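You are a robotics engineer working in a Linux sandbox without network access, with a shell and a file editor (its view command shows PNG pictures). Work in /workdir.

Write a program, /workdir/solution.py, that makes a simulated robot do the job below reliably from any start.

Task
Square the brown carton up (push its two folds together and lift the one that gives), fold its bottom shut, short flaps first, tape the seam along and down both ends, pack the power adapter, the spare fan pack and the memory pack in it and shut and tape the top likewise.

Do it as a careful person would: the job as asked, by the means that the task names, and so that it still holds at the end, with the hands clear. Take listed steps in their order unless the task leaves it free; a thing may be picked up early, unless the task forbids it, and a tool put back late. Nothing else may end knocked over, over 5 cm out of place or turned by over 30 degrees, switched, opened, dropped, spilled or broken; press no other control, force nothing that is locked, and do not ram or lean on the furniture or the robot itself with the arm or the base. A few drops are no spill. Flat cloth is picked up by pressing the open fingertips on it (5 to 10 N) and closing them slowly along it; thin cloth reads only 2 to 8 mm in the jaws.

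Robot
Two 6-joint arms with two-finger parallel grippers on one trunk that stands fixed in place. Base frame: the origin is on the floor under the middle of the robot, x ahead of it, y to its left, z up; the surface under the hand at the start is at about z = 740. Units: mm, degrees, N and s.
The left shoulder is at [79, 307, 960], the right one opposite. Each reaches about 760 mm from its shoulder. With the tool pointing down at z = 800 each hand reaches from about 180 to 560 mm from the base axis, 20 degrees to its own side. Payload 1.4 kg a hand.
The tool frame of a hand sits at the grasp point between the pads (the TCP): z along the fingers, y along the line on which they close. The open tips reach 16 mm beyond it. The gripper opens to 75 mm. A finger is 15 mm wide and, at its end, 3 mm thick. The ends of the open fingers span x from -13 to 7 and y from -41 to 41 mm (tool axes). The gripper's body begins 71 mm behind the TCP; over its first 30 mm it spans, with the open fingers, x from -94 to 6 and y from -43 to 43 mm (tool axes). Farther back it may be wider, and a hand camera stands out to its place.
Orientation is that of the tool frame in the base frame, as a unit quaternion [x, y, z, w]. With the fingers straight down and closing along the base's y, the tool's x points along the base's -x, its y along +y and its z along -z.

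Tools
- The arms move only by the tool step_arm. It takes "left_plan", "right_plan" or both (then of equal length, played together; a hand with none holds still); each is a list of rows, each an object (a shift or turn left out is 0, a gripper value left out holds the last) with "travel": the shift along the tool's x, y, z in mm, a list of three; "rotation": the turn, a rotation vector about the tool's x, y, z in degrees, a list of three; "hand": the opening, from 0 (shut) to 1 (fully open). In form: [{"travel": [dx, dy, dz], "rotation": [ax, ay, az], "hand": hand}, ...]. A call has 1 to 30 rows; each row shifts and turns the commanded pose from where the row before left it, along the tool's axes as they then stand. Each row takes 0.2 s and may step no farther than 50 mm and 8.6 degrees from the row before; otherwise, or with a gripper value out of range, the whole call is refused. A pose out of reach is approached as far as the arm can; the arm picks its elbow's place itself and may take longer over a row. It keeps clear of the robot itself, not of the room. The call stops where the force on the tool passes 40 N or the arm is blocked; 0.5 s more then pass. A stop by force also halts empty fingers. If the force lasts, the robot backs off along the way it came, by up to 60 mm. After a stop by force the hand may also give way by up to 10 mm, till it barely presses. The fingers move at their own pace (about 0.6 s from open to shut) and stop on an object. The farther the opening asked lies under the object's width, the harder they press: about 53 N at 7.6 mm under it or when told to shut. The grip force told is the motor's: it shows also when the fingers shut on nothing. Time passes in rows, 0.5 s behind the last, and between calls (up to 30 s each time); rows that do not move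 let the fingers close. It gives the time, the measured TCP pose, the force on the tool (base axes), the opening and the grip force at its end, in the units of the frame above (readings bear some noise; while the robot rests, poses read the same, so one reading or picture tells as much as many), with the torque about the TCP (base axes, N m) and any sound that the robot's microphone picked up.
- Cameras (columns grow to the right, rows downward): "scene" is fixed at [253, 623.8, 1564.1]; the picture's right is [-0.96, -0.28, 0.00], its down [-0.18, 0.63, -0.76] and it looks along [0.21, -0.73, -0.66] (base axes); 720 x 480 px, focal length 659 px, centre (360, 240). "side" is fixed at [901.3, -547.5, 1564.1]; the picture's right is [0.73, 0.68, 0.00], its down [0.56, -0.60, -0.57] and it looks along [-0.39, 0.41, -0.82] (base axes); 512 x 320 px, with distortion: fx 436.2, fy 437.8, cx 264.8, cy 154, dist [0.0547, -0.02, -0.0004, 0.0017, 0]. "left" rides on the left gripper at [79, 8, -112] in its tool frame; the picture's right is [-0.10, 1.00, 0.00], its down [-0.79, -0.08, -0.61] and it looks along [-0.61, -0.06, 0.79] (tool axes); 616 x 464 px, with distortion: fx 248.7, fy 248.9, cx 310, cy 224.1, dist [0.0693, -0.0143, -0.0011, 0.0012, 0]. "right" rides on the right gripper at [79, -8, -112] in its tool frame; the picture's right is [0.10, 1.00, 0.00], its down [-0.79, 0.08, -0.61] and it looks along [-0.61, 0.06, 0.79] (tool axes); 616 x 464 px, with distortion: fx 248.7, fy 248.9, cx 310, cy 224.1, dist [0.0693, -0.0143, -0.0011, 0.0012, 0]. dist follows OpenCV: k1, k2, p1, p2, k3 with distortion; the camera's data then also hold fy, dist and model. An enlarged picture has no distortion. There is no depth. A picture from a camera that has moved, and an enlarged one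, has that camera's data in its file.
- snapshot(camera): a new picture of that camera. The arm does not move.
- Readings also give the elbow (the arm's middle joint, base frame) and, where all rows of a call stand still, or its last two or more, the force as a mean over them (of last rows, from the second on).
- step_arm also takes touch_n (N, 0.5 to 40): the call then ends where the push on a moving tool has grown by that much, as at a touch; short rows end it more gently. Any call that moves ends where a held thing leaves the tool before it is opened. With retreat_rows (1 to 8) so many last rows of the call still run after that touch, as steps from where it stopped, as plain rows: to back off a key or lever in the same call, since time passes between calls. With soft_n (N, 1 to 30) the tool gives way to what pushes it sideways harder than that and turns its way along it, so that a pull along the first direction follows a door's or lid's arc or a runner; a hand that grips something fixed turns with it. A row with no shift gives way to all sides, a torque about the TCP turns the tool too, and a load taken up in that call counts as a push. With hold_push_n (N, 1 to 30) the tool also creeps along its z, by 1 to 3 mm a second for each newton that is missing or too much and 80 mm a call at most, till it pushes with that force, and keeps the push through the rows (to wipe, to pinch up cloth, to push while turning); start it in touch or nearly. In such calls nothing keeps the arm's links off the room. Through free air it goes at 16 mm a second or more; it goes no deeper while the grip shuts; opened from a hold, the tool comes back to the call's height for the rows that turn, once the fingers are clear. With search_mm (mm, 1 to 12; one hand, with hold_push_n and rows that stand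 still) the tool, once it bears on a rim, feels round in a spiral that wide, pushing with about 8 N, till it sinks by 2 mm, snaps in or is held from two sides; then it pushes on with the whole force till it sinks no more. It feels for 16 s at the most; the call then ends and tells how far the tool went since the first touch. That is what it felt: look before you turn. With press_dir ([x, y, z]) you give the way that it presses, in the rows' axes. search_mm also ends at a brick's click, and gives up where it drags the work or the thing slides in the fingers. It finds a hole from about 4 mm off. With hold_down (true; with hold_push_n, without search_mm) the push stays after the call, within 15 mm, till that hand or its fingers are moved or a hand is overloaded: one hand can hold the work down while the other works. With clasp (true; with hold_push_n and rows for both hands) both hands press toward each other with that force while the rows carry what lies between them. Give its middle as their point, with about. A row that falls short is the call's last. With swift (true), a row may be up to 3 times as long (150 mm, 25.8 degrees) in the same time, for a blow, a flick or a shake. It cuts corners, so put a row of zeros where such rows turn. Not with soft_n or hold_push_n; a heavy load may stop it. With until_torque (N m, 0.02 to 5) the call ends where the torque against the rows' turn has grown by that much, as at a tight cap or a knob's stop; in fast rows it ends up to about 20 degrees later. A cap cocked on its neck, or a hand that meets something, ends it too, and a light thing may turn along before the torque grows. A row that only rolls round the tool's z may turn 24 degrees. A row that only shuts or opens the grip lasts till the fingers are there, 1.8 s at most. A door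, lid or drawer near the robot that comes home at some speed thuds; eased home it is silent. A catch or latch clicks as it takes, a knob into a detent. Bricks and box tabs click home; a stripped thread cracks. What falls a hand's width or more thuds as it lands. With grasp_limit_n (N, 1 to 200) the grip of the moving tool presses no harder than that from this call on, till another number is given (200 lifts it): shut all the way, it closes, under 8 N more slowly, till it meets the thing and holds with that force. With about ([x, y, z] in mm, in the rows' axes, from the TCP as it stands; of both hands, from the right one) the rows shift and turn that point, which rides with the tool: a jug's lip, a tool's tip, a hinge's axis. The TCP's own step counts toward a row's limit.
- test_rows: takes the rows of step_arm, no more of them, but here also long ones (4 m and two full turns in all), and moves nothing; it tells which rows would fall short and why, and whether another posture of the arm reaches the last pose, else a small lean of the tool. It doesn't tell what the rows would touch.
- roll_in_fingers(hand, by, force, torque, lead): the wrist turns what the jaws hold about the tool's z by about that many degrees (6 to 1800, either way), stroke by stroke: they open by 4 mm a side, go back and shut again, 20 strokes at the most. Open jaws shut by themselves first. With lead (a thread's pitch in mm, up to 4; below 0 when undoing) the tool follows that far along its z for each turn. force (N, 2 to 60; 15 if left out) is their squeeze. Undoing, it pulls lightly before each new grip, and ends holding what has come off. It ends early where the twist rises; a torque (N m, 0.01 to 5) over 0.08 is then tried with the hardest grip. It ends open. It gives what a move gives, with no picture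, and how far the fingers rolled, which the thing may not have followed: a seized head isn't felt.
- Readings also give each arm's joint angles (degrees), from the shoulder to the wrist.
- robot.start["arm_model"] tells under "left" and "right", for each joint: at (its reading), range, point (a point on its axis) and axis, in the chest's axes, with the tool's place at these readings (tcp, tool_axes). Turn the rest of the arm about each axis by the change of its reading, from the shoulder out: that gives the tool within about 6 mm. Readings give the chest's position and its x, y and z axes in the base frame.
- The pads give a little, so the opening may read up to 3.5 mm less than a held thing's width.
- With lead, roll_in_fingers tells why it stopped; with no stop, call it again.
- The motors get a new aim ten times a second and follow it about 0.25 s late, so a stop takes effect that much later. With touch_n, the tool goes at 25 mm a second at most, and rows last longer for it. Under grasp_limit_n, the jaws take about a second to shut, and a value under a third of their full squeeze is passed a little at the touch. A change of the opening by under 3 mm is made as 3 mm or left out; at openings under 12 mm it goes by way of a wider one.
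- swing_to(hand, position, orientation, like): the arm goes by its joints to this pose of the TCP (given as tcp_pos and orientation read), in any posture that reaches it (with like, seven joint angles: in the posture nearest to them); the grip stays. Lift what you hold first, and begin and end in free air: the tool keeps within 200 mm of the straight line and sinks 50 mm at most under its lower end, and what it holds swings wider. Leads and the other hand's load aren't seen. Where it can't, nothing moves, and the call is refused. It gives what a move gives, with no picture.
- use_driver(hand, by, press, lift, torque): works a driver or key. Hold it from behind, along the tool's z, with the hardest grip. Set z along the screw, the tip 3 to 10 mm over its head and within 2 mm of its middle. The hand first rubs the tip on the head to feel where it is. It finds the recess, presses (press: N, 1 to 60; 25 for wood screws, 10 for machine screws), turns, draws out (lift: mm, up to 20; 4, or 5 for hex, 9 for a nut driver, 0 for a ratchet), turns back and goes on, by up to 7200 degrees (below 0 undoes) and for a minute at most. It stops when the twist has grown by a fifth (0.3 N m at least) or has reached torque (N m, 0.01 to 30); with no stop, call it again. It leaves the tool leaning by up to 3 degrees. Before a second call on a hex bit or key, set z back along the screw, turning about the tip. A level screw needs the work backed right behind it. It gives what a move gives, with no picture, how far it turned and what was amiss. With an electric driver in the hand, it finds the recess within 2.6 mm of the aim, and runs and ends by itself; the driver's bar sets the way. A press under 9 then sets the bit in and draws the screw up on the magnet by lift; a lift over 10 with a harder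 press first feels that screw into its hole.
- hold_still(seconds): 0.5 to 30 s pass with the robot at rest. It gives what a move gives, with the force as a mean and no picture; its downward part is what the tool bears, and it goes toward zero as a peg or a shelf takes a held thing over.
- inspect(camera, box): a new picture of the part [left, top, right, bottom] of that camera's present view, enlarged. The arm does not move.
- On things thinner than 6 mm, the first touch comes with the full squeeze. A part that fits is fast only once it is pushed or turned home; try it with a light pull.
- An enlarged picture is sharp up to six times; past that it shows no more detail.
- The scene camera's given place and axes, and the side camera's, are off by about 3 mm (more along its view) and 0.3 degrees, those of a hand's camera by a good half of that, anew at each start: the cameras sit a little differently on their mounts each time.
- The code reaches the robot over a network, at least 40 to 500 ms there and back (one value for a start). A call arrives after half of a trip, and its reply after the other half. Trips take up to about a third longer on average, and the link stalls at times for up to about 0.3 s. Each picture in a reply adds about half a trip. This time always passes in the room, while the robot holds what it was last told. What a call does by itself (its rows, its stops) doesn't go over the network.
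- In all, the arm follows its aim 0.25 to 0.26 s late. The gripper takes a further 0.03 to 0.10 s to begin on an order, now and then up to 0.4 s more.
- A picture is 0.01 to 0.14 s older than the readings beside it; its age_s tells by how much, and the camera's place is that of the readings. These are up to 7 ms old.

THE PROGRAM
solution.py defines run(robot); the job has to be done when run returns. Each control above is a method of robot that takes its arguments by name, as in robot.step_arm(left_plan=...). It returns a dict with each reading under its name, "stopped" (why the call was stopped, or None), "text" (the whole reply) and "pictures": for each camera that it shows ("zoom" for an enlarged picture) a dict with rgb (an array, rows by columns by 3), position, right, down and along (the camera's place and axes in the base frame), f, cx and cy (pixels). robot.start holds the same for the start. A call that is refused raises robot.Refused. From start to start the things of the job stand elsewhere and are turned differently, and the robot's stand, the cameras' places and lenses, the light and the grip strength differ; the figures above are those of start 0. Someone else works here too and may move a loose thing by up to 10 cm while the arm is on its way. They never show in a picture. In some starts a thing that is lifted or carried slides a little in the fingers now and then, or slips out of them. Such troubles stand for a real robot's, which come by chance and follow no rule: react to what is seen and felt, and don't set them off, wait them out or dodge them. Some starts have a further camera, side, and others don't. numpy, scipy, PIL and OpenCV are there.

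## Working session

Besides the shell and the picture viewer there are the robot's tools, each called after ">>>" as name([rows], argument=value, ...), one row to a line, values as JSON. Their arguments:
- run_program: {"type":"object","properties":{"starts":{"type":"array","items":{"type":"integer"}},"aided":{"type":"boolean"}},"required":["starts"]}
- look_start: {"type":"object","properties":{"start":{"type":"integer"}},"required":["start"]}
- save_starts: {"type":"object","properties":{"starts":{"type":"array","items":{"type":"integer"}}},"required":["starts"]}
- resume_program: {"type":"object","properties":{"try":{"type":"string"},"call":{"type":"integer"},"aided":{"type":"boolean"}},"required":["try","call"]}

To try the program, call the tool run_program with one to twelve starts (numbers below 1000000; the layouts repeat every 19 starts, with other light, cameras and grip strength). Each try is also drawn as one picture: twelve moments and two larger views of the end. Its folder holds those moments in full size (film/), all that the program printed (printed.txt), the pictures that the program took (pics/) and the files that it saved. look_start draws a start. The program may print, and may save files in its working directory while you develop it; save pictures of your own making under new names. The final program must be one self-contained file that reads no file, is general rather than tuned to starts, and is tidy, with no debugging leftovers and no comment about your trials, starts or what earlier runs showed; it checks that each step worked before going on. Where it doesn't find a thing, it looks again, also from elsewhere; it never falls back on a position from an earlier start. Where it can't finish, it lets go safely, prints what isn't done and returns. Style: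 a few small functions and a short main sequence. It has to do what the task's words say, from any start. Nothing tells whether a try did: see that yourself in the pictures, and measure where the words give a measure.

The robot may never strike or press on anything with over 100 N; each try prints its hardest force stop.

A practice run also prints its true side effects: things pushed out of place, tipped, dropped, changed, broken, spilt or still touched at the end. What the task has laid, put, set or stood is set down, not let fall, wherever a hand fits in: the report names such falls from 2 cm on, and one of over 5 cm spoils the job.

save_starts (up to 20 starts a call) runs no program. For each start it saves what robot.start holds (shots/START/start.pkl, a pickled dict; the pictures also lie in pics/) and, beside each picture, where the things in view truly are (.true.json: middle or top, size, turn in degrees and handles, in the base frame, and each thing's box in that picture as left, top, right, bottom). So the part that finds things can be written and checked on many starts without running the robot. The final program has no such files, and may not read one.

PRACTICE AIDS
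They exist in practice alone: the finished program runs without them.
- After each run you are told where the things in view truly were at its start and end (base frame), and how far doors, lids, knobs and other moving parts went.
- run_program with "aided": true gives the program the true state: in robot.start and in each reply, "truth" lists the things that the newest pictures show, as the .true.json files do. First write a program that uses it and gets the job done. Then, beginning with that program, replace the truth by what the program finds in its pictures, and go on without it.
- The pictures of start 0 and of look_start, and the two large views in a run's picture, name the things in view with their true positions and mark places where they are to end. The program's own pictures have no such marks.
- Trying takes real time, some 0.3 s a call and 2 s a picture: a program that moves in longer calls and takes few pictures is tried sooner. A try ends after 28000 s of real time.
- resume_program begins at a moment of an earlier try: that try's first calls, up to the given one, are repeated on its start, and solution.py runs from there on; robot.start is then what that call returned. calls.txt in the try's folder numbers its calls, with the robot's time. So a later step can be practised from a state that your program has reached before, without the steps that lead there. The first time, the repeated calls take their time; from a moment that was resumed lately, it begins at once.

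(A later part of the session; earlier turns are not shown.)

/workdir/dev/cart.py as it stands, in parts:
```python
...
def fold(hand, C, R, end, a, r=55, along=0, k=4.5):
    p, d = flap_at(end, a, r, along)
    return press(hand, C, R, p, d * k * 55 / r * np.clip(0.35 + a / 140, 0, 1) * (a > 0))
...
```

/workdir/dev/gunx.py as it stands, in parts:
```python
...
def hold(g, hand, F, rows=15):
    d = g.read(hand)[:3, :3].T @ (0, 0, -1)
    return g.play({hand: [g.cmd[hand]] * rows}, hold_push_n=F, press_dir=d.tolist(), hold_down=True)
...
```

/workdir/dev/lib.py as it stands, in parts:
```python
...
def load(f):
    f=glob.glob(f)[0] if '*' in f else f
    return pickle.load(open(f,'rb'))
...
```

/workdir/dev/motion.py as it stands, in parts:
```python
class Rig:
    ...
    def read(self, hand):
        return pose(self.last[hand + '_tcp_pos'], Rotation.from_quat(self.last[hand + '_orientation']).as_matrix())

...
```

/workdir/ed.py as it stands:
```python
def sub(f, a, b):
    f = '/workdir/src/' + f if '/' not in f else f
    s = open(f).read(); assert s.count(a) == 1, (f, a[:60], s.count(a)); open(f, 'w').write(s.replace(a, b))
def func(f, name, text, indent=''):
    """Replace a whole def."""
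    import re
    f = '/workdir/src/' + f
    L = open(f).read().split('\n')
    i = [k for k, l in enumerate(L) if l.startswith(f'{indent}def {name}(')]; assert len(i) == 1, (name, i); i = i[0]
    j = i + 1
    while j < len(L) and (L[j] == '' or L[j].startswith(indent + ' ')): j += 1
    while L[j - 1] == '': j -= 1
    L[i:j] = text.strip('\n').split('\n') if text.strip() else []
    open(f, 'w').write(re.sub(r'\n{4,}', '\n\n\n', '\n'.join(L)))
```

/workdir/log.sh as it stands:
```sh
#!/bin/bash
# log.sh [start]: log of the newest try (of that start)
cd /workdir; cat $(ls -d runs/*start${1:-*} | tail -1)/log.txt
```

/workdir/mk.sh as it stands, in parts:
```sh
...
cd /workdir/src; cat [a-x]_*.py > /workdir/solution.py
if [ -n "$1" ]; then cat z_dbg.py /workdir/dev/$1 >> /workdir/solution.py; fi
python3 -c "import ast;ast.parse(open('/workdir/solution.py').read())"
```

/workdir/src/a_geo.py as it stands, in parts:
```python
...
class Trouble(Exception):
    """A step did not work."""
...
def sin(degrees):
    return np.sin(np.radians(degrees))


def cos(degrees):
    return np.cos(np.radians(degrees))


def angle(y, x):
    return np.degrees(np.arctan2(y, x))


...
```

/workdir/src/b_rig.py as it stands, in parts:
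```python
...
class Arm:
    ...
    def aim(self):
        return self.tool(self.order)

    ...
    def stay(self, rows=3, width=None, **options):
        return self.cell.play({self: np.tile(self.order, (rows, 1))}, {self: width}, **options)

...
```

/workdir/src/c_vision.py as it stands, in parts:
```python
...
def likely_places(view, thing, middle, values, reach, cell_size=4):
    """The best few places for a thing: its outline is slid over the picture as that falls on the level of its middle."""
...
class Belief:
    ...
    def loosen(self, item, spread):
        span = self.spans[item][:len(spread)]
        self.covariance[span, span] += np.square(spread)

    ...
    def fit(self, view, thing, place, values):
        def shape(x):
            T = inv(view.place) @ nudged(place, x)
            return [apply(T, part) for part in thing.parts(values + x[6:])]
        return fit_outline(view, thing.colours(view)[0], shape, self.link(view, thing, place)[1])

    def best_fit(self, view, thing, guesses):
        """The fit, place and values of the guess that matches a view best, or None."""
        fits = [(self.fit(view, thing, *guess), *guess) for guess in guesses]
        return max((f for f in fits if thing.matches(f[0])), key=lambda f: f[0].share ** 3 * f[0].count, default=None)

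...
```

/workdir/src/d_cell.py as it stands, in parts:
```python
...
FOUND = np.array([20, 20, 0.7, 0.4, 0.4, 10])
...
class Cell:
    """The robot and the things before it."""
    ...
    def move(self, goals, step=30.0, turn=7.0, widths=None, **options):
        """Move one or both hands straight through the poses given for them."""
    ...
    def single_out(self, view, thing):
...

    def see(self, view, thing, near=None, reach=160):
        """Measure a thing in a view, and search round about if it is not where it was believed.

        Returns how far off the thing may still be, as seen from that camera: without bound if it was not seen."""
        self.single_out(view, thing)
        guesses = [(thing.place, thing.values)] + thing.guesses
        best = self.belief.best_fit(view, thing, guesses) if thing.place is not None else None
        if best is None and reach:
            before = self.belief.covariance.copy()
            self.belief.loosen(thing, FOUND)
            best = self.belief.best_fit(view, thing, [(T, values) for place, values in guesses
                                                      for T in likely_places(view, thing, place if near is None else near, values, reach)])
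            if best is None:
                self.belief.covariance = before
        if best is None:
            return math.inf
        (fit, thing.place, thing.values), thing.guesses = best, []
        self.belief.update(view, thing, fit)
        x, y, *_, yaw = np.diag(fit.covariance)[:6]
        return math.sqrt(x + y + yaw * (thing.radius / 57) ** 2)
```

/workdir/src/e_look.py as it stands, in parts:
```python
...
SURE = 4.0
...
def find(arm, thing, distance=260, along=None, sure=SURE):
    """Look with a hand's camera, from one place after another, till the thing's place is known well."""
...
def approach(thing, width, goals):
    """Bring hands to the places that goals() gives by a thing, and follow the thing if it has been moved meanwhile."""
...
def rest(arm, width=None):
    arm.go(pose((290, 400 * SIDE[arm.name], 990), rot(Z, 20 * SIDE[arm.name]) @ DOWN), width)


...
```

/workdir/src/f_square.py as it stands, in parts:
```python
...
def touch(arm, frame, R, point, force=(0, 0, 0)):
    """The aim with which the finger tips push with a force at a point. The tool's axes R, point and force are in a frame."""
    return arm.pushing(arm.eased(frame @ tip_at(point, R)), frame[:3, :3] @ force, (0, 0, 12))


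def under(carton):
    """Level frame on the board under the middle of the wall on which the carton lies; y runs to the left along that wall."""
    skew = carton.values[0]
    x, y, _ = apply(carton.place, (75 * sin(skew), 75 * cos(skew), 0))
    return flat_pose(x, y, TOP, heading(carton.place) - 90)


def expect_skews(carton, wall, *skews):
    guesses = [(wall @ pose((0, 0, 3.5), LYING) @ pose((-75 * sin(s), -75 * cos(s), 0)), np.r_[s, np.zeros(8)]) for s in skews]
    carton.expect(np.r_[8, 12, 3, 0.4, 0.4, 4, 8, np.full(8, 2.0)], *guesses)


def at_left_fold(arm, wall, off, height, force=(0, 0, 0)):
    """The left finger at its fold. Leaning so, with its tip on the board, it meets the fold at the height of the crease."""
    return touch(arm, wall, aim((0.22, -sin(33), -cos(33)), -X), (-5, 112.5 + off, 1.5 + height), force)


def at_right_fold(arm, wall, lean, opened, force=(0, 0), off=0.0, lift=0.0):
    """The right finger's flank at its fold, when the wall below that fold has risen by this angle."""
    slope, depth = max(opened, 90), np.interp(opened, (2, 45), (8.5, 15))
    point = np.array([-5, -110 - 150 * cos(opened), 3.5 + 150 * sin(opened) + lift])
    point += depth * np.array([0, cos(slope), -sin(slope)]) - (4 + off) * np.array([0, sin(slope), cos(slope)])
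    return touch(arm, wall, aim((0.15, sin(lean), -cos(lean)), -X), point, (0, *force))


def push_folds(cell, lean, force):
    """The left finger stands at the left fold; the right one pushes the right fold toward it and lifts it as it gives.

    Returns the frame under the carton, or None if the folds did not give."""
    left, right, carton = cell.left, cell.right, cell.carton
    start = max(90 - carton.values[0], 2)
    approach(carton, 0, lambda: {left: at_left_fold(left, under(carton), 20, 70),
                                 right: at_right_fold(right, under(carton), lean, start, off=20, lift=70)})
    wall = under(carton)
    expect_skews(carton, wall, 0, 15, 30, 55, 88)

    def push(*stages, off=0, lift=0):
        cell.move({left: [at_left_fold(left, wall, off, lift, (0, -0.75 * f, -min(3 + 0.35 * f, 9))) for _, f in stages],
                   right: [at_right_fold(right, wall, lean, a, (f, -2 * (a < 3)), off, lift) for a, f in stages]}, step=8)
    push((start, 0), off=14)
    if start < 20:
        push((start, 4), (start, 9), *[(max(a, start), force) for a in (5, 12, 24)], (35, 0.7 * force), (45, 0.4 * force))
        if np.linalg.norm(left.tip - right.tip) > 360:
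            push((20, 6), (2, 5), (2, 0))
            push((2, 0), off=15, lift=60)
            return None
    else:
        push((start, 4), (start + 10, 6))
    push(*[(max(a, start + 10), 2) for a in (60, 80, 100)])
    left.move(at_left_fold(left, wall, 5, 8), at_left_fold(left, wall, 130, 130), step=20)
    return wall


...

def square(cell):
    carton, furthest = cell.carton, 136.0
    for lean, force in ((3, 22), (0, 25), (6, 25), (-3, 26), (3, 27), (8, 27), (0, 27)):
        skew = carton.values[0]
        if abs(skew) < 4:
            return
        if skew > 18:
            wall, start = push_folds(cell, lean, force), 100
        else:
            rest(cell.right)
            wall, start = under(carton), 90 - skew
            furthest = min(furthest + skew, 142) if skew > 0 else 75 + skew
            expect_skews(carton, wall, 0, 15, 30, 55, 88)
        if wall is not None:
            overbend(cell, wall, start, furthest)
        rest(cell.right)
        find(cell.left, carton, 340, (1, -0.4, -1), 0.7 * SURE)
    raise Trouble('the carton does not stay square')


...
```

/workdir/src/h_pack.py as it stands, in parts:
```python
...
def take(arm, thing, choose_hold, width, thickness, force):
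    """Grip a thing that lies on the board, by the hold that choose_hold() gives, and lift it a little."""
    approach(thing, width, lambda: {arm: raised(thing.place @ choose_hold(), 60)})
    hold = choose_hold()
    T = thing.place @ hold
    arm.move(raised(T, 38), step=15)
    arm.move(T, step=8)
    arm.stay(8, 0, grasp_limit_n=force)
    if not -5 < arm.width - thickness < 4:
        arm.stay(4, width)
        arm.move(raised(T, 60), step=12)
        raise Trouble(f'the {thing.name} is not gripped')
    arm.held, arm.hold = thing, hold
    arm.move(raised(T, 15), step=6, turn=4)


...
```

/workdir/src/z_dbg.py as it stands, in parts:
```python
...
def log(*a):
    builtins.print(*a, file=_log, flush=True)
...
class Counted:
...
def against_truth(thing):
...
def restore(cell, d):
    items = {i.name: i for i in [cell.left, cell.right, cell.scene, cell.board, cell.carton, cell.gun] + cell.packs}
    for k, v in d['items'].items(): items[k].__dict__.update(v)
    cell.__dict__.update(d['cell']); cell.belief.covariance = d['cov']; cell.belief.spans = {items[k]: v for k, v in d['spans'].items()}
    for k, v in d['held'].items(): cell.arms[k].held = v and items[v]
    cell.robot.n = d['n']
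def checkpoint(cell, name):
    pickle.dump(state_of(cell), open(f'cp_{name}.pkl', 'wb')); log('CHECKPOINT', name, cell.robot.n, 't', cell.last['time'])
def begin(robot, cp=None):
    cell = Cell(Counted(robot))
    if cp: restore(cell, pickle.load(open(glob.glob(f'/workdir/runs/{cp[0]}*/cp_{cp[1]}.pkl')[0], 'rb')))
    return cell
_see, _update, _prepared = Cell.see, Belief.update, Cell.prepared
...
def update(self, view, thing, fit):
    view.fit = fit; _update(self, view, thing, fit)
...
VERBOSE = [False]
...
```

>>> run_program(starts=[0,12,17,9], aided=true)

```text
start 0: the program ran to its end; ended at 121 s after 58 calls; force stops 0; side effects: none; picture: runs/066_start0/film.png
truly, at the start (base frame, mm): brown carton middle [474.0, -205.0, 750.0], turned -90.0 degrees; power adapter middle [619.0, -30.0, 763.0], turned -39.0 degrees; brown carton inside top [434.0, -205.0, 826.0], turned -90.0 degrees; spare fan pack middle [492.0, 3.0, 761.0], turned -49.0 degrees; memory pack middle [507.0, 146.0, 758.0], turned -27.0 degrees; brown carton back bottom flap middle [391.0, -355.0, 759.0], turned to 0.0 degrees (shut 90.0, open 0.0); brown carton front bottom flap middle [390.0, -205.0, 750.0], turned to 0.0 degrees (shut 90.0, open 0.0); brown carton left bottom flap middle [394.0, -170.0, 756.0], turned to 0.0 degrees (shut 90.0, open 0.0); brown carton back wall middle [474.0, -355.0, 759.0], turned to 178.0 degrees (shut 90.0, open 0.0); grey work board middle [504.0, -280.0, 744.0], turned -90.0 degrees; brown carton left wall middle [474.0, -170.0, 756.0], turned to 2.0 degrees (shut 90.0, open 0.0); brown carton back top flap middle [558.0, -355.0, 759.0], turned to 0.0 degrees (shut 90.0, open 0.0); brown carton front top flap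 middle [558.0, -205.0, 750.0], turned to 0.0 degrees (shut 90.0, open 0.0); brown carton left top flap middle [554.0, -170.0, 756.0], turned to 0.0 degrees (shut 90.0, open 0.0); red tape gun middle [501.0, -589.0, 777.0], turned 6.0 degrees
truly, at the end (base frame, mm): brown carton middle [474.0, -205.0, 750.0], turned -90.0 degrees; power adapter middle [624.0, -32.0, 763.0], turned -50.0 degrees; brown carton inside top [434.0, -205.0, 826.0], turned -90.0 degrees; spare fan pack middle [383.0, 81.0, 761.0], turned -65.0 degrees; memory pack middle [507.0, 146.0, 758.0], turned -27.0 degrees; brown carton left top flap middle [554.0, -170.0, 756.0], turned to 0.0 degrees (shut 90.0, open 0.0); brown carton front top flap middle [558.0, -205.0, 750.0], turned to 0.0 degrees (shut 90.0, open 0.0); brown carton left wall middle [474.0, -170.0, 756.0], turned to 2.0 degrees (shut 90.0, open 0.0); carton leaflet middle [822.0, -147.0, 873.0], turned -95.0 degrees; brown carton back bottom flap middle [391.0, -355.0, 759.0], turned to 0.0 degrees (shut 90.0, open 0.0); brown carton left bottom flap middle [394.0, -170.0, 756.0], turned to 0.0 degrees (shut 90.0, open 0.0); grey work board middle [504.0, -280.0, 744.0], turned -90.0 degrees; brown carton front bottom flap middle [390.0, -205.0, 750.0], turned to 0.0 degrees (shut 90.0, open 0.0); brown carton back wall middle [474.0, -355.0, 759.0], turned to 178.0 degrees (shut 90.0, open 0.0); brown carton back top flap middle [558.0, -355.0, 759.0], turned to 0.0 degrees (shut 90.0, open 0.0); red tape gun middle [501.0, -589.0, 777.0], turned 6.0 degrees
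truly, parts that move: brown carton back bottom flap turns from 90 (shut) to 0 (open) degrees: 0 at the start, 0 to 0 on the way, 0 at the end; brown carton front bottom flap turns from 90 (shut) to 0 (open) degrees: 0 at the start, 0 to 0 on the way, 0 at the end; brown carton left bottom flap turns from 90 (shut) to 0 (open) degrees: 0 at the start, 0 to 0 on the way, 0 at the end; brown carton back wall turns from 90 (shut) to 0 (open) degrees: 178 at the start, 178 to 178 on the way, 178 at the end; brown carton left wall turns from 90 (shut) to 0 (open) degrees: 2 at the start, 2 to 2 on the way, 2 at the end; brown carton back top flap turns from 90 (shut) to 0 (open) degrees: 0 at the start, 0 to 0 on the way, 0 at the end; brown carton front top flap turns from 90 (shut) to 0 (open) degrees: 0 at the start, 0 to 0 on the way, 0 at the end; brown carton left top flap turns from 90 (shut) to 0 (open) degrees: 0 at the start, 0 to 0 on the way, 0 at the end

start 12: the program ran to its end; ended at 183 s after 80 calls; force stops 0; side effects: none; picture: runs/066_start12/film.png
truly, at the start (base frame, mm): brown carton middle [420.0, -173.0, 750.0], turned -90.0 degrees; power adapter middle [542.0, 14.0, 763.0], turned -87.0 degrees; brown carton inside top [380.0, -173.0, 826.0], turned -90.0 degrees; spare fan pack middle [433.0, 142.0, 761.0], turned 56.0 degrees; memory pack middle [590.0, 101.0, 758.0], turned -62.0 degrees; brown carton back bottom flap middle [335.0, -323.0, 759.0], turned to 0.0 degrees (shut 90.0, open 0.0); brown carton front bottom flap middle [336.0, -173.0, 750.0], turned to 0.0 degrees (shut 90.0, open 0.0); brown carton left bottom flap middle [340.0, -138.0, 756.0], turned to 0.0 degrees (shut 90.0, open 0.0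); brown carton right bottom flap middle [339.0, -358.0, 752.0], turned to -0.0 degrees (shut 90.0, open 0.0); brown carton back wall middle [419.0, -323.0, 759.0], turned to 178.0 degrees (shut 90.0, open 0.0); brown carton left wall middle [420.0, -138.0, 756.0], turned to 2.0 degrees (shut 90.0, open 0.0); grey work board middle [449.0, -248.0, 744.0], turned -90.0 degrees; brown carton right wall middle [419.0, -358.0, 752.0], turned to 2.0 degrees (shut 90.0, open 0.0); brown carton back top flap middle [503.0, -323.0, 759.0], turned to 0.0 degrees (shut 90.0, open 0.0); brown carton front top flap middle [503.0, -173.0, 750.0], turned to 0.0 degrees (shut 90.0, open 0.0); brown carton left top flap middle [500.0, -138.0, 756.0], turned to 0.0 degrees (shut 90.0, open 0.0)
truly, at the end (base frame, mm): brown carton middle [423.0, -87.0, 750.0], turned -91.0 degrees; power adapter middle [323.0, 58.0, 763.0], turned -72.0 degrees; brown carton inside top [384.0, -86.0, 826.0], turned -91.0 degrees; spare fan pack middle [433.0, 142.0, 761.0], turned 56.0 degrees; memory pack middle [590.0, 101.0, 758.0], turned -62.0 degrees; brown carton left wall middle [425.0, -36.0, 798.0], turned to 37.1 degrees (shut 90.0, open 0.0); brown carton left bottom flap middle [345.0, -34.0, 798.0], turned to 0.0 degrees (shut 90.0, open 0.0); brown carton left top flap middle [505.0, -38.0, 798.0], turned to 0.0 degrees (shut 90.0, open 0.0); brown carton back wall middle [420.0, -207.0, 844.0], turned to 142.9 degrees (shut 90.0, open 0.0); brown carton front bottom flap middle [340.0, -85.0, 750.0], turned to 0.0 degrees (shut 90.0, open 0.0); brown carton back bottom flap middle [337.0, -205.0, 844.0], turned to 0.0 degrees (shut 90.0, open 0.0); brown carton front top flap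 middle [507.0, -90.0, 750.0], turned to 0.0 degrees (shut 90.0, open 0.0); brown carton back top flap middle [504.0, -209.0, 844.0], turned to 0.0 degrees (shut 90.0, open 0.0); brown carton right wall middle [419.0, -258.0, 795.0], turned to 37.1 degrees (shut 90.0, open 0.0); brown carton right bottom flap middle [339.0, -256.0, 795.0], turned to -0.0 degrees (shut 90.0, open 0.0); brown carton right top flap middle [499.0, -260.0, 795.0], turned to -0.0 degrees (shut 90.0, open 0.0)
truly, parts that move: brown carton back bottom flap turns from 90 (shut) to 0 (open) degrees: 0 at the start, 0 to 0 on the way, 0 at the end; brown carton front bottom flap turns from 90 (shut) to 0 (open) degrees: 0 at the start, 0 to 0.1 on the way, 0 at the end; brown carton left bottom flap turns from 90 (shut) to 0 (open) degrees: 0 at the start, 0 to 0 on the way, 0 at the end; brown carton right bottom flap turns from 90 (shut) to 0 (open) degrees: -0 at the start, -0 to -0 on the way, -0 at the end; brown carton back wall turns from 90 (shut) to 0 (open) degrees: 178 at the start, 82.5 to 178 on the way, 142.9 at the end; brown carton left wall turns from 90 (shut) to 0 (open) degrees: 2 at the start, 2 to 97.5 on the way, 37.1 at the end; brown carton right wall turns from 90 (shut) to 0 (open) degrees: 2 at the start, 2 to 97.5 on the way, 37.1 at the end; brown carton back top flap turns from 90 (shut) to 0 (open) degrees: 0 at the start, 0 to 0 on the way, 0 at the end

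start 17: the program ran to its end; ended at 174 s after 85 calls; force stops 0; side effects: none; picture: runs/066_start17/film.png
truly, at the start (base frame, mm): brown carton middle [380.0, -155.0, 750.0], turned -90.0 degrees; power adapter middle [521.0, 80.0, 763.0], turned 72.0 degrees; brown carton inside top [340.0, -155.0, 826.0], turned -90.0 degrees; spare fan pack middle [333.0, 8.0, 761.0], turned -106.0 degrees; memory pack middle [347.0, 149.0, 758.0], turned 93.0 degrees; brown carton front bottom flap middle [296.0, -155.0, 750.0], turned to 0.0 degrees (shut 90.0, open 0.0); brown carton left bottom flap middle [300.0, -120.0, 756.0], turned to 0.0 degrees (shut 90.0, open 0.0); brown carton left wall middle [380.0, -120.0, 756.0], turned to 2.0 degrees (shut 90.0, open 0.0); brown carton back wall middle [380.0, -305.0, 759.0], turned to 178.0 degrees (shut 90.0, open 0.0); brown carton back bottom flap middle [296.0, -305.0, 759.0], turned to 0.0 degrees (shut 90.0, open 0.0); grey work board middle [410.0, -230.0, 744.0], turned -90.0 degrees; brown carton front top flap middle [464.0, -155.0, 750.0], turned to 0.0 degrees (shut 90.0, open 0.0); brown carton right bottom flap middle [300.0, -340.0, 752.0], turned to -0.0 degrees (shut 90.0, open 0.0); brown carton right wall middle [380.0, -340.0, 752.0], turned to 2.0 degrees (shut 90.0, open 0.0); brown carton left top flap middle [460.0, -120.0, 756.0], turned to 0.0 degrees (shut 90.0, open 0.0); brown carton back top flap middle [464.0, -305.0, 759.0], turned to 0.0 degrees (shut 90.0, open 0.0)
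truly, at the end (base frame, mm): brown carton middle [371.0, -50.0, 766.0], turned -97.0 degrees; power adapter middle [521.0, 80.0, 763.0], turned 72.0 degrees; brown carton inside top [330.0, -56.0, 842.0], turned -97.0 degrees; spare fan pack middle [336.0, 52.0, 761.0], turned -91.0 degrees; memory pack middle [347.0, 149.0, 758.0], turned 93.0 degrees; brown carton back wall middle [354.0, -183.0, 837.0], turned to 145.1 degrees (shut 90.0, open 0.0); brown carton left bottom flap middle [296.0, 2.0, 819.0], turned to 0.0 degrees (shut 90.0, open 0.0); brown carton back bottom flap middle [271.0, -173.0, 837.0], turned to 0.0 degrees (shut 90.0, open 0.0); brown carton right wall middle [349.0, -225.0, 783.0], turned to 34.9 degrees (shut 90.0, open 0.0); brown carton right bottom flap middle [270.0, -216.0, 783.0], turned to -0.0 degrees (shut 90.0, open 0.0); red tape gun middle [406.0, -538.0, 777.0], turned 6.0 degrees; brown carton back top flap middle [438.0, -193.0, 837.0], turned to 0.0 degrees (shut 90.0, open 0.0); brown carton right top flap middle [429.0, -235.0, 783.0], turned to -0.0 degrees (shut 90.0, open 0.0); brown carton left wall middle [376.0, -8.0, 819.0], turned to 34.9 degrees (shut 90.0, open 0.0); grey work board middle [410.0, -230.0, 744.0], turned -90.0 degrees; brown carton front bottom flap middle [287.0, -39.0, 766.0], turned to 0.7 degrees (shut 90.0, open 0.0)
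truly, parts that move: brown carton front bottom flap turns from 90 (shut) to 0 (open) degrees: 0 at the start, 0 to 0.7 on the way, 0.7 at the end; brown carton left bottom flap turns from 90 (shut) to 0 (open) degrees: 0 at the start, 0 to 0 on the way, 0 at the end; brown carton left wall turns from 90 (shut) to 0 (open) degrees: 2 at the start, 2 to 98.8 on the way, 34.9 at the end; brown carton back wall turns from 90 (shut) to 0 (open) degrees: 178 at the start, 81.2 to 178 on the way, 145.1 at the end; brown carton back bottom flap turns from 90 (shut) to 0 (open) degrees: 0 at the start, 0 to 0 on the way, 0 at the end; brown carton front top flap turns from 90 (shut) to 0 (open) degrees: 0 at the start, 0 to 0 on the way, 0 at the end; brown carton right bottom flap turns from 90 (shut) to 0 (open) degrees: -0 at the start, -0 to -0 on the way, -0 at the end; brown carton right wall turns from 90 (shut) to 0 (open) degrees: 2 at the start, 2 to 98.8 on the way, 34.9 at the end

start 9: the program ran to its end; ended at 116 s after 57 calls; force stops 0; side effects: none; picture: runs/066_start9/film.png
truly, at the start (base frame, mm): brown carton middle [526.0, -183.0, 750.0], turned -90.0 degrees; power adapter middle [690.0, -16.0, 763.0], turned -9.0 degrees; brown carton inside top [486.0, -183.0, 826.0], turned -90.0 degrees; spare fan pack middle [429.0, -16.0, 761.0], turned -115.0 degrees; memory pack middle [677.0, 125.0, 758.0], turned -95.0 degrees; brown carton left bottom flap middle [446.0, -148.0, 756.0], turned to 0.0 degrees (shut 90.0, open 0.0); brown carton front bottom flap middle [442.0, -183.0, 750.0], turned to 0.0 degrees (shut 90.0, open 0.0); brown carton back bottom flap middle [443.0, -333.0, 759.0], turned to 0.0 degrees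 (shut 90.0, open 0.0); brown carton left wall middle [526.0, -148.0, 756.0], turned to 2.0 degrees (shut 90.0, open 0.0); brown carton right bottom flap middle [447.0, -368.0, 752.0], turned to -0.0 degrees (shut 90.0, open 0.0); brown carton back wall middle [526.0, -333.0, 759.0], turned to 178.0 degrees (shut 90.0, open 0.0); grey work board middle [556.0, -258.0, 744.0], turned -90.0 degrees; brown carton right wall middle [526.0, -368.0, 752.0], turned to 2.0 degrees (shut 90.0, open 0.0); brown carton left top flap middle [606.0, -148.0, 756.0], turned to 0.0 degrees (shut 90.0, open 0.0); brown carton front top flap middle [610.0, -183.0, 750.0], turned to 0.0 degrees (shut 90.0, open 0.0); brown carton back top flap middle [610.0, -333.0, 759.0], turned to 0.0 degrees (shut 90.0, open 0.0)
truly, at the end (base frame, mm): brown carton middle [505.0, -74.0, 750.0], turned -95.0 degrees; power adapter middle [690.0, -16.0, 763.0], turned -9.0 degrees; brown carton inside top [466.0, -71.0, 826.0], turned -95.0 degrees; spare fan pack middle [432.0, 126.0, 761.0], turned -115.0 degrees; memory pack middle [677.0, 125.0, 758.0], turned -95.0 degrees; brown carton back wall middle [495.0, -194.0, 843.0], turned to 143.4 degrees (shut 90.0, open 0.0); brown carton left wall middle [509.0, -23.0, 798.0], turned to 36.6 degrees (shut 90.0, open 0.0); brown carton back top flap middle [579.0, -201.0, 843.0], turned to 0.0 degrees (shut 90.0, open 0.0); brown carton right wall middle [491.0, -245.0, 795.0], turned to 36.6 degrees (shut 90.0, open 0.0); brown carton right top flap middle [571.0, -251.0, 795.0], turned to -0.0 degrees (shut 90.0, open 0.0); brown carton left top flap middle [589.0, -30.0, 798.0], turned to 0.0 degrees (shut 90.0, open 0.0); brown carton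 left bottom flap middle [430.0, -17.0, 798.0], turned to 0.0 degrees (shut 90.0, open 0.0); brown carton back bottom flap middle [412.0, -187.0, 843.0], turned to 0.1 degrees (shut 90.0, open 0.0); brown carton front top flap middle [589.0, -81.0, 750.0], turned to 1.1 degrees (shut 90.0, open 0.0); brown carton front bottom flap middle [422.0, -67.0, 751.0], turned to 1.3 degrees (shut 90.0, open 0.0); brown carton right bottom flap middle [411.0, -238.0, 795.0], turned to -0.0 degrees (shut 90.0, open 0.0)
truly, parts that move: brown carton left bottom flap turns from 90 (shut) to 0 (open) degrees: 0 at the start, 0 to 0 on the way, 0 at the end; brown carton front bottom flap turns from 90 (shut) to 0 (open) degrees: 0 at the start, 0 to 1.3 on the way, 1.3 at the end; brown carton back bottom flap turns from 90 (shut) to 0 (open) degrees: 0 at the start, 0 to 0.1 on the way, 0.1 at the end; brown carton left wall turns from 90 (shut) to 0 (open) degrees: 2 at the start, 2 to 98.6 on the way, 36.6 at the end; brown carton right bottom flap turns from 90 (shut) to 0 (open) degrees: -0 at the start, -0 to -0 on the way, -0 at the end; brown carton back wall turns from 90 (shut) to 0 (open) degrees: 178 at the start, 81.4 to 178 on the way, 143.4 at the end; brown carton right wall turns from 90 (shut) to 0 (open) degrees: 2 at the start, 2 to 98.6 on the way, 36.6 at the end; brown carton left top flap turns from 90 (shut) to 0 (open) degrees: 0 at the start, 0 to 0 on the way, 0 at the end
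```

```bash
cd /workdir && for s in 0 12; do echo == $s; ./log.sh $s | sed -n '/CHECKPOINT surveyed/,$p' | cut -c1-170; done; for s in 17 9; do echo == $s;  ./log.sh $s | tail -22 | cut -c1-170; done
```

```text
== 0
CHECKPOINT surveyed 32 t 73.8
see49 scene fan pack 0.98/42 d3.3 err 1,-1,0 0.2
see50 left fan pack 0.97/76 d1.6 err 1,1,1 0.3
see51 scene fan pack 1.00/32 d3.2 err 1,0,1 0.3
see52 left fan pack 1.00/128 d0.7 err 1,0,1 0.6
[39] l 309,-36,-76 F3,0,3 w75 | 474,-280,753 y90 t0 88,0,0,0,0
[40] l 308,-6,-80 F1,0,2 w75 | 474,-280,753 y90 t0 88,0,0,0,0
[41] l 310,-1,-78 F0,-1,1 w58 | 474,-280,753 y90 t0 88,0,0,0,0
[42] l 310,-11,-78 F1,1,3 w58 | 474,-280,753 y90 t0 88,0,0,0,0
[43] l 358,-49,94 F-2,1,-2 w58 | 474,-280,753 y90 t0 88,0,0,0,0
[44] l 356,-19,94 F-1,0,0 w58 | 474,-280,753 y90 t0 88,0,0,0,0
[45] l 356,-4,94 F-1,0,0 w58 | 474,-280,753 y90 t0 88,0,0,0,0
[46] l 356,-1,95 F0,0,1 w75 | 474,-280,753 y90 t0 88,0,0,0,0
[47] l 359,-57,98 F0,0,-1 w75 | 474,-280,753 y90 t0 88,0,0,0,0
see53 left fan pack 1.00/87 d1.1 err 2,-2,0 0.3
see54 scene power adapter 0.81/30 d4.4 err 1,0,0 0.5
see55 left power adapter 0.80/103 d1.6 err 5,2,-1 -1.2
[54] l 248,-49,-149 F3,0,4 w72 | 474,-280,753 y90 t0 88,0,0,0,0
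[55] l 247,-14,-150 F-1,0,-2 w72 | 474,-280,753 y90 t0 88,0,0,0,0
[56] l 246,-15,-152 F0,-2,2 w53 | 474,-280,753 y90 t0 88,0,0,0,0
[57] l 246,-14,-151 F-1,0,0 w71 | 474,-280,753 y90 t0 88,0,0,0,0
[58] l 249,-61,-148 F-1,0,0 w71 | 474,-280,753 y90 t0 88,0,0,0,0
Traceback (most recent call last):
  File "solution.py", line 1612, in run
    make_room(cell); checkpoint(cell, 'room')
    ~~~~~~~~~^^^^^^
  File "solution.py", line 1338, in make_room
    if not any(park(pack) for pack in cell.packs if in_the_way(pack, pack.place) > 0 or len(shifting_holds(cell.left, pack)) == 0):
           ~~~^^^^^^^^^^^^^^^^^^^^^^^^^^^^^^^^^^^^^^^^^^^^^^^^^^^^^^^^^^^^^^^^^^^^^^^^^^^^^^^^^^^^^^^^^^^^^^^^^^^^^^^^^^^^^^^^^^^^
  File "solution.py", line 1338, in <genexpr>
    if not any(park(pack) for pack in cell.packs if in_the_way(pack, pack.place) > 0 or len(shifting_holds(cell.left, pack)) == 0):
               ~~~~^^^^^^
  File "solution.py", line 1326, in park
    take(arm, pack, lambda: best_hold(arm, pack, shifting_holds(arm, pack), pack.place, place), width + 25, width, 18)
    ~~~~^^^^^^^^^^^^^^^^^^^^^^^^^^^^^^^^^^^^^^^^^^^^^^^^^^^^^^^^^^^^^^^^^^^^^^^^^^^^^^^^^^^^^^^^^^^^^^^^^^^^^^^^^^^^^^
  File "solution.py", line 1242, in take
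    raise Trouble(f'the {thing.name} is not gripped')
<run_path>.Trouble: the power adapter is not gripped

== 12
CHECKPOINT surveyed 33 t 76.0
see28 scene power adapter NO
see29 left power adapter 0.88/106 d1.1 err 4,-3,-1 -0.2
[37] l 259,-39,-148 F-1,1,-2 w71 | 420,-248,753 y90 t0 88,0,0,0,0
[38] l 259,-5,-148 F-1,-1,1 w71 | 420,-248,753 y90 t0 88,0,0,0,0
[39] l 260,1,-146 F-1,1,0 w46 | 420,-248,753 y90 t0 88,0,0,0,0
[40] l 263,-2,-142 F1,2,0 w46 | 420,-248,753 y90 t0 88,0,0,0,0
[41] l 317,-43,81 F-2,2,-2 w46 | 420,-248,753 y90 t0 88,0,0,0,0
[42] l 314,-15,79 F-1,1,0 w46 | 420,-248,753 y90 t0 88,0,0,0,0
[43] l 313,1,78 F0,1,0 w46 | 420,-248,753 y90 t0 88,0,0,0,0
[44] l 313,1,77 F0,0,0 w71 | 420,-248,753 y90 t0 88,0,0,0,0
[45] l 315,-57,79 F0,0,0 w71 | 420,-248,753 y90 t0 88,0,0,0,0
see30 left power adapter 0.99/70 d1.4 err -2,1,0 0.1
CHECKPOINT room 48 t 105.0
see31 scene carton 1.00/65 d1.9 err -2,-3,2,0 T 88,0,0,0,0 E 88,1,0,0,0
see32 left carton 0.97/149 d2.3 err -2,-3,2,0 T 88,0,0,0,0 E 88,1,0,1,0
see33 right carton 0.80/101 d2.4 err -2,-3,2,0 T 88,0,0,0,0 E 88,1,0,1,0
[54] l 208,5,13 F2,-4,2 r -206,4,9 F0,0,0 | 420,-248,753 y90 t0 88,0,0,0,0
[56] l 163,55,14 F8,-9,1 r -171,-43,7 F-7,-3,2 | 420,-218,803 y89 t0 47,0,0,0,0
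[57] l 102,80,13 F5,-6,2 r -111,-62,8 F-2,-2,1 | 421,-156,827 y89 t1 -8,0,0,0,0
[58] l 198,-50,12 F-2,1,-1 | 422,-132,826 y89 t1 11,0,0,0,0
[60] l 12,-73,10 F-2,-4,-2 | 422,-117,821 y89 t0 23,0,0,0,0
[61] r -208,-111,8 F-1,1,0 | 422,-117,821 y88 t0 23,0,0,0,0
[62] l 33,-73,12 F-5,-15,3 | 423,-101,826 y88 t0 10,0,0,0,0
[63] l 33,-73,12 F-4,-15,2 | 423,-101,826 y88 t0 10,0,0,0,0
[64] l 10,-149,3 F4,3,3 | 421,-147,796 y88 t0 53,0,0,0,0
see34 left carton 0.80/152 d7.3 err -79,0,31,0 T 53,0,0,0,0 E 16,0,0,0,0
see35 left carton NO
see36 scene carton NO
see37 left carton NO
see38 left carton 0.72/115 d3.3 err 2,44,30,0 T 53,0,0,0,0 E 10,0,0,0,0
see39 scene carton NO
see40 left carton 0.70/107 d2.7 err 2,41,30,0 T 53,0,0,0,0 E 12,0,0,0,0
[80] l 79,-84,9 F1,0,0 | 421,-147,796 y88 t0 53,0,0,0,0
[80] r -254,-174,122 F-1,0,-1 | 421,-147,796 y88 t0 53,0,0,0,0
Traceback (most recent call last):
  File "solution.py", line 1613, in run
    square(cell); checkpoint(cell, 'square')
    ~~~~~~^^^^^^
  File "solution.py", line 1086, in square
    overbend(cell, wall, start, furthest)
    ~~~~~~~~^^^^^^^^^^^^^^^^^^^^^^^^^^^^^
  File "solution.py", line 1066, in overbend
    right.move(pose((0, -70, 50)) @ right.aim)
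    ~~~~~~~~~~^^^^^^^^^^^^^^^^^^^^^^^^^^^^^^^^
  File "solution.py", line 310, in move
    return self.cell.move({self: poses}, widths={self: width}, **options)
           ~~~~~~~~~~~~~~^^^^^^^^^^^^^^^^^^^^^^^^^^^^^^^^^^^^^^^^^^^^^^^^
  File "solution.py", line 792, in move
    return self.play({arm: arm.joints(np.array(path[1:])) for arm, path in paths.items()}, widths or {}, **options)
           ~~~~~~~~~^^^^^^^^^^^^^^^^^^^^^^^^^^^^^^^^^^^^^^^^^^^^^^^^^^^^^^^^^^^^^^^^^^^^^^^^^^^^^^^^^^^^^^^^^^^^^^^
  File "solution.py", line 1598, in play
    return _play(self, paths, widths, **options)
  File "solution.py", line 772, in play
    plans = {arm.name + '_plan': arm.rows(path[first:first + 30], widths.get(arm)) for arm, path in paths.items()}
                                 ~~~~~~~~^^^^^^^^^^^^^^^^^^^^^^^^^^^^^^^^^^^^^^^^^
  File "solution.py", line 298, in rows
    raise Trouble(f'the {self.name} hand cannot reach its aim')
<run_path>.Trouble: the right hand cannot reach its aim

== 17
see37 left carton NO
see38 scene carton 0.88/119 d3.9 err -5,-43,18,0 T 55,0,0,1,0 E 30,0,1,0,0
see39 left carton NO
see40 left carton NO
see41 scene carton 0.88/119 d3.6 err -5,-43,18,0 T 55,0,0,1,0 E 30,0,1,0,0
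see42 left carton NO
see43 left carton NO
see44 scene carton 0.87/117 d3.4 err -5,-43,18,0 T 55,0,0,1,0 E 30,0,1,0,0
see45 left carton NO
see46 left carton NO
see47 scene carton 0.87/121 d3.3 err -5,-43,18,0 T 55,0,0,1,0 E 30,0,1,0,0
Traceback (most recent call last):
  File "solution.py", line 1613, in run
    square(cell); checkpoint(cell, 'square')
    ~~~~~~^^^^^^
  File "solution.py", line 1088, in square
    find(cell.left, carton, 340, (1, -0.4, -1), 0.7 * SURE)
    ~~~~^^^^^^^^^^^^^^^^^^^^^^^^^^^^^^^^^^^^^^^^^^^^^^^^^^^
  File "solution.py", line 911, in find
    raise Trouble(f'the {thing.name} is not found')
<run_path>.Trouble: the carton is not found

== 9
    ~~~~~~^^^^^^
  File "solution.py", line 1086, in square
    overbend(cell, wall, start, furthest)
    ~~~~~~~~^^^^^^^^^^^^^^^^^^^^^^^^^^^^^
  File "solution.py", line 1066, in overbend
    right.move(pose((0, -70, 50)) @ right.aim)
    ~~~~~~~~~~^^^^^^^^^^^^^^^^^^^^^^^^^^^^^^^^
  File "solution.py", line 310, in move
    return self.cell.move({self: poses}, widths={self: width}, **options)
           ~~~~~~~~~~~~~~^^^^^^^^^^^^^^^^^^^^^^^^^^^^^^^^^^^^^^^^^^^^^^^^
  File "solution.py", line 792, in move
    return self.play({arm: arm.joints(np.array(path[1:])) for arm, path in paths.items()}, widths or {}, **options)
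           ~~~~~~~~~^^^^^^^^^^^^^^^^^^^^^^^^^^^^^^^^^^^^^^^^^^^^^^^^^^^^^^^^^^^^^^^^^^^^^^^^^^^^^^^^^^^^^^^^^^^^^^^
  File "solution.py", line 1598, in play
    return _play(self, paths, widths, **options)
  File "solution.py", line 772, in play
    plans = {arm.name + '_plan': arm.rows(path[first:first + 30], widths.get(arm)) for arm, path in paths.items()}
                                 ~~~~~~~~^^^^^^^^^^^^^^^^^^^^^^^^^^^^^^^^^^^^^^^^^
  File "solution.py", line 298, in rows
    raise Trouble(f'the {self.name} hand cannot reach its aim')
<run_path>.Trouble: the right hand cannot reach its aim
```

```bash
cd /workdir && cat > /tmp/e.py <<'EOF'
exec(open('/workdir/ed.py').read())
func('f_square.py','at_left_fold','''
def at_left_fold(arm, wall, opened, force=0.0, off=0.0, lift=0.0):
    """The left finger at its fold. With its tip on the board, it first leans so as to meet the fold at the height of the crease."""
    lean = np.interp(opened, (35, 80), (33, 43))
    return touch(arm, wall, aim((0.22, -sin(lean), -cos(lean)), -X), (-5, 112.5 + off, 1.5 + lift), (0, -0.75 * force, -min(3 + 0.35 * force, 9)))
''')
func('f_square.py','at_right_fold','''
def at_right_fold(arm, wall, lean, opened, force=0.0, off=0.0, lift=0.0):
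    """The right finger's flank at its fold, when the wall below that fold has risen by this angle.

    Near square the finger leans over the fold and presses down too, so that the carton does not slide when the left one leaves."""
    lean, depth = np.interp(opened, (50, 85), (lean, -35)), np.interp(opened, (2, 45), (8.5, 15))
    slope, down = max(opened, 90 - lean, 90), np.interp(opened, (2, 5, 70, 90, 105, 130), (2, 0, 0, 7, 7, 4)) * (force > 0)
    point = np.array([-5, -110 - 150 * cos(opened), 3.5 + 150 * sin(opened) + lift])
    point += depth * np.array([0, cos(slope), -sin(slope)]) - (4 + off) * np.array([0, sin(slope), cos(slope)])
    return touch(arm, wall, aim((0.15, sin(lean), -cos(lean)), -X), point, (0, force, -down))
''')
func('f_square.py','push_folds','''
def push_folds(cell, lean, force, furthest):
    """The left finger stands at the left fold; the right one pushes the right fold toward it and lifts it as it gives.

    As the creases spring back, it goes on past square. Tells whether the folds gave."""
    left, right, carton = cell.left, cell.right, cell.carton
    start = np.clip(90 - carton.values[0], 2, 90)
    approach(carton, 0, lambda: {left: at_left_fold(left, under(carton), start, 0, 20, 70),
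                                 right: at_right_fold(right, under(carton), lean, start, 0, 20, 70)})
    wall = under(carton)
    expect_skews(carton, wall, 0, 15, 30, 55, 88)

    def push(*stages, off=0, lift=0):
        cell.move({left: [at_left_fold(left, wall, *stage, off, lift) for stage in stages],
                   right: [at_right_fold(right, wall, lean, *stage, off, lift) for stage in stages]}, step=8, turn=4)
    push((start, 0), off=14)
    if start < 20:
        push((start, 4), (start, 9), *[(max(a, start), force) for a in (5, 12, 24)], (35, 0.7 * force), (45, 0.4 * force))
        if np.linalg.norm(left.tip - right.tip) > 360:
            push((20, 6), (2, 5), (2, 0))
            push((2, 0), off=15, lift=60)
            return False
    push(*[(a, 3) for a in np.linspace(max(start, 55), 94, 5)])
    left.move(at_left_fold(left, wall, 94, 0, 8, 8), at_left_fold(left, wall, 94, 0, 150, 130), step=20)
    right.move(*[at_right_fold(right, wall, lean, a, 2.5) for a in np.linspace(100, furthest, 6)], step=8)
    right.stay(6)
    right.move(*[at_right_fold(right, wall, lean, a) for a in np.linspace(furthest, 80, 8)], step=8)
    right.move(at_right_fold(right, wall, lean, 80, 0, 20, 60))
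    return True
''')
func('f_square.py','on_top','')
func('f_square.py','overbend','')
func('f_square.py','square','''
def square(cell):
    carton, furthest = cell.carton, 136.0
    for lean, force in ((3, 22), (0, 25), (6, 25), (-3, 26), (3, 27), (8, 27), (0, 27)):
        if abs(carton.values[0]) < 4:
            return
        opened = push_folds(cell, lean, force, furthest)
        rest(cell.right)
        find(cell.left, carton, 340, (1, -0.4, -1), 0.7 * SURE)
        furthest += opened * np.clip(carton.values[0], 0, 5)
    raise Trouble('the carton does not stay square')
''')
func('d_cell.py','see','''
    def see(self, view, thing, near=None, reach=160):
        """Measure a thing in a view, and search round about if it is not clearly where it was believed.

        Returns how far off the thing may still be, as seen from that camera: without bound if it was not seen."""
        self.single_out(view, thing)
        guesses = [] if thing.place is None else [(thing.place, thing.values)] + thing.guesses
        best = self.belief.best_fit(view, thing, guesses)
        if reach and (best is None or thing.guesses and best[0].share < 0.92):
            before = self.belief.covariance.copy()
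            self.belief.loosen(thing, FOUND)
            best = self.belief.best_fit(view, thing, guesses[:len(guesses) * (best is not None)] + [
                (T, values) for place, values in guesses or [(near, thing.values)]
                for T in likely_places(view, thing, place if near is None or thing.guesses else near, values, reach)]) or best
            if best is None:
                self.belief.covariance = before
        if best is None:
            return math.inf
        (fit, thing.place, thing.values), thing.guesses = best, []
        self.belief.update(view, thing, fit)
        x, y, *_, yaw = np.diag(fit.covariance)[:6]
        return math.sqrt(x + y + yaw * (thing.radius / 57) ** 2)
''','    ')
sub('z_dbg.py',"""def begin(robot, cp=None):
    cell = Cell(Counted(robot))
    if cp: restore(cell, pickle.load(open(glob.glob(f'/workdir/runs/{cp[0]}*/cp_{cp[1]}.pkl')[0], 'rb')))
    return cell""","""def begin(robot):
    cell = Cell(Counted(robot)); cell.stage = None
    if robot.start['time'] > 0:
        for f in sorted(glob.glob('/workdir/runs/*/cp_*.pkl'), reverse=True):
            d = pickle.load(open(f, 'rb')); l = d['cell']['last']
            if abs(l['time'] - robot.start['time']) < 3 and all(np.allclose(l[k], robot.start[k], atol=1.5) for k in ('left_tcp_pos', 'right_tcp_pos')):
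                restore(cell, d); cell.stage = f.split('cp_')[1][:-4]; log('RESUMED', f); break
        else: raise SystemExit('no checkpoint')
    return cell
def steps(cell, *pairs):
    names = [n for n, _ in pairs]
    try:
        for n, f in pairs[names.index(cell.stage) + 1 if cell.stage else 0:]:
            VERBOSE[0] = n != 'surveyed'; f(cell); checkpoint(cell, n)
    except Exception: log(''.join(l for l in traceback.format_exc().splitlines(True) if l.strip(' ~^\\n')))""")
sub('h_pack.py',"if not -5 < arm.width - thickness < 4:","if not -5 < arm.width - thickness < 4 + 25 * abs(hold[0, 1]):")
EOF
python3 /tmp/e.py
cat > dev/x2.py <<'EOF'
def series(cell):
    for f in (128, 133, 138, 143):
        push_folds(cell, 3, 22, f); rest(cell.right); find(cell.left, cell.carton, 340, (1, -0.4, -1), 0.7 * SURE)
        log('RESULT', f, against_truth(cell.carton))
def run(robot):
    steps(begin(robot), ('surveyed', survey), ('room', make_room), ('square', series))
EOF
./mk.sh x2.py; grep -h CHECKPOINT runs/066*/log.txt; grep -n "near" src/e_look.py | head -20
```

```text
CHECKPOINT surveyed 32 t 73.8
CHECKPOINT surveyed 33 t 76.0
CHECKPOINT room 48 t 105.0
CHECKPOINT surveyed 33 t 69.1
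CHECKPOINT room 48 t 93.3
CHECKPOINT surveyed 30 t 57.0
CHECKPOINT room 45 t 83.0
14:    """Joint angles from which the hand's camera has a free view of the target: near by, but unlike those tried."""
43:        near, away = thing.place, distance + 20 * attempt
44:        if near is None or (attempt > 3 and thing is not cell.carton):
45:            near, away = lying_at(thing, *apply(cell.board.place, next(spots))[:2]), 420
46:        tried.append(viewpoint(arm, thing, near[:3, 3], away, tried, along))
49:        doubt = cell.see(view, thing, near, 280)
50:        spot_packs(cell, view, near)
54:            cell.see(cell.view(cell.scene), thing, near, 450)
58:def spot_packs(cell, view, near):
62:            cell.see(view, pack, lying_at(pack, *near[:2, 3]), 480)
83:    raise Trouble(f'the {thing.name} is not seen from near by')
92:    near, tried = pose((450, -150, TOP + 6), LYING), []
95:        if cell.see(view, cell.carton, near, 350) < 10:
97:        tried.append(viewpoint(arm, cell.carton, near[:3, 3], 420, tried))
100:        if cell.see(view, cell.carton, near, 350) > 10:
```

>>> resume_program(try="066_start12", call=48, aided=true)

```text
start 12: the program ran to its end; ended at 283 s after 77 calls; force stops 0; side effects: none; picture: runs/067_start12/film.png
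truly, at the start (base frame, mm): brown carton middle [420.0, -173.0, 750.0], turned -90.0 degrees; power adapter middle [542.0, 14.0, 763.0], turned -87.0 degrees; brown carton inside top [380.0, -173.0, 826.0], turned -90.0 degrees; spare fan pack middle [433.0, 142.0, 761.0], turned 56.0 degrees; memory pack middle [590.0, 101.0, 758.0], turned -62.0 degrees; brown carton back bottom flap middle [335.0, -323.0, 759.0], turned to 0.0 degrees (shut 90.0, open 0.0); brown carton front bottom flap middle [336.0, -173.0, 750.0], turned to 0.0 degrees (shut 90.0, open 0.0); brown carton left bottom flap middle [340.0, -138.0, 756.0], turned to 0.0 degrees (shut 90.0, open 0.0); brown carton right bottom flap middle [339.0, -358.0, 752.0], turned to -0.0 degrees (shut 90.0, open 0.0); brown carton back wall middle [419.0, -323.0, 759.0], turned to 178.0 degrees (shut 90.0, open 0.0); brown carton left wall middle [420.0, -138.0, 756.0], turned to 2.0 degrees (shut 90.0, open 0.0); grey work board middle [449.0, -248.0, 744.0], turned -90.0 degrees; brown carton right wall middle [419.0, -358.0, 752.0], turned to 2.0 degrees (shut 90.0, open 0.0); brown carton back top flap middle [503.0, -323.0, 759.0], turned to 0.0 degrees (shut 90.0, open 0.0); brown carton front top flap middle [503.0, -173.0, 750.0], turned to 0.0 degrees (shut 90.0, open 0.0); brown carton left top flap middle [500.0, -138.0, 756.0], turned to 0.0 degrees (shut 90.0, open 0.0)
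truly, at the end (base frame, mm): brown carton middle [424.0, -116.0, 750.0], turned -95.0 degrees; power adapter middle [323.0, 58.0, 763.0], turned -72.0 degrees; brown carton inside top [385.0, -113.0, 826.0], turned -95.0 degrees; spare fan pack middle [433.0, 142.0, 761.0], turned 56.0 degrees; memory pack middle [590.0, 101.0, 758.0], turned -62.0 degrees; brown carton back bottom flap middle [341.0, -102.0, 903.0], turned to 0.0 degrees (shut 90.0, open 0.0); brown carton back wall middle [425.0, -110.0, 903.0], turned to 87.7 degrees (shut 90.0, open 0.0); brown carton left bottom flap middle [355.0, 5.0, 827.0], turned to 1.1 degrees (shut 90.0, open 0.0); brown carton right bottom flap middle [334.0, -217.0, 827.0], turned to -0.0 degrees (shut 90.0, open 0.0); brown carton left wall middle [435.0, -2.0, 827.0], turned to 92.3 degrees (shut 90.0, open 0.0); brown carton front bottom flap middle [340.0, -108.0, 750.0], turned to 0.0 degrees (shut 90.0, open 0.0); brown carton back top flap middle [508.0, -118.0, 903.0], turned to 0.0 degrees (shut 90.0, open 0.0); brown carton right wall middle [414.0, -225.0, 827.0], turned to 92.3 degrees (shut 90.0, open 0.0); brown carton left top flap middle [514.0, -10.0, 827.0], turned to 0.0 degrees (shut 90.0, open 0.0); brown carton right top flap middle [493.0, -232.0, 827.0], turned to 0.0 degrees (shut 90.0, open 0.0); red tape gun middle [444.0, -557.0, 777.0], turned 6.0 degrees
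truly, parts that move: brown carton back bottom flap turns from 90 (shut) to 0 (open) degrees: 0 at the start, 0 to 0 on the way, 0 at the end; brown carton front bottom flap turns from 90 (shut) to 0 (open) degrees: 0 at the start, 0 to 0 on the way, 0 at the end; brown carton left bottom flap turns from 90 (shut) to 0 (open) degrees: 0 at the start, 0 to 1.1 on the way, 1.1 at the end; brown carton right bottom flap turns from 90 (shut) to 0 (open) degrees: -0 at the start, -0 to -0 on the way, -0 at the end; brown carton back wall turns from 90 (shut) to 0 (open) degrees: 178 at the start, 45 to 178 on the way, 87.7 at the end; brown carton left wall turns from 90 (shut) to 0 (open) degrees: 2 at the start, 2 to 135 on the way, 92.3 at the end; brown carton right wall turns from 90 (shut) to 0 (open) degrees: 2 at the start, 2 to 135 on the way, 92.3 at the end; brown carton back top flap turns from 90 (shut) to 0 (open) degrees: 0 at the start, 0 to 0 on the way, 0 at the end
```

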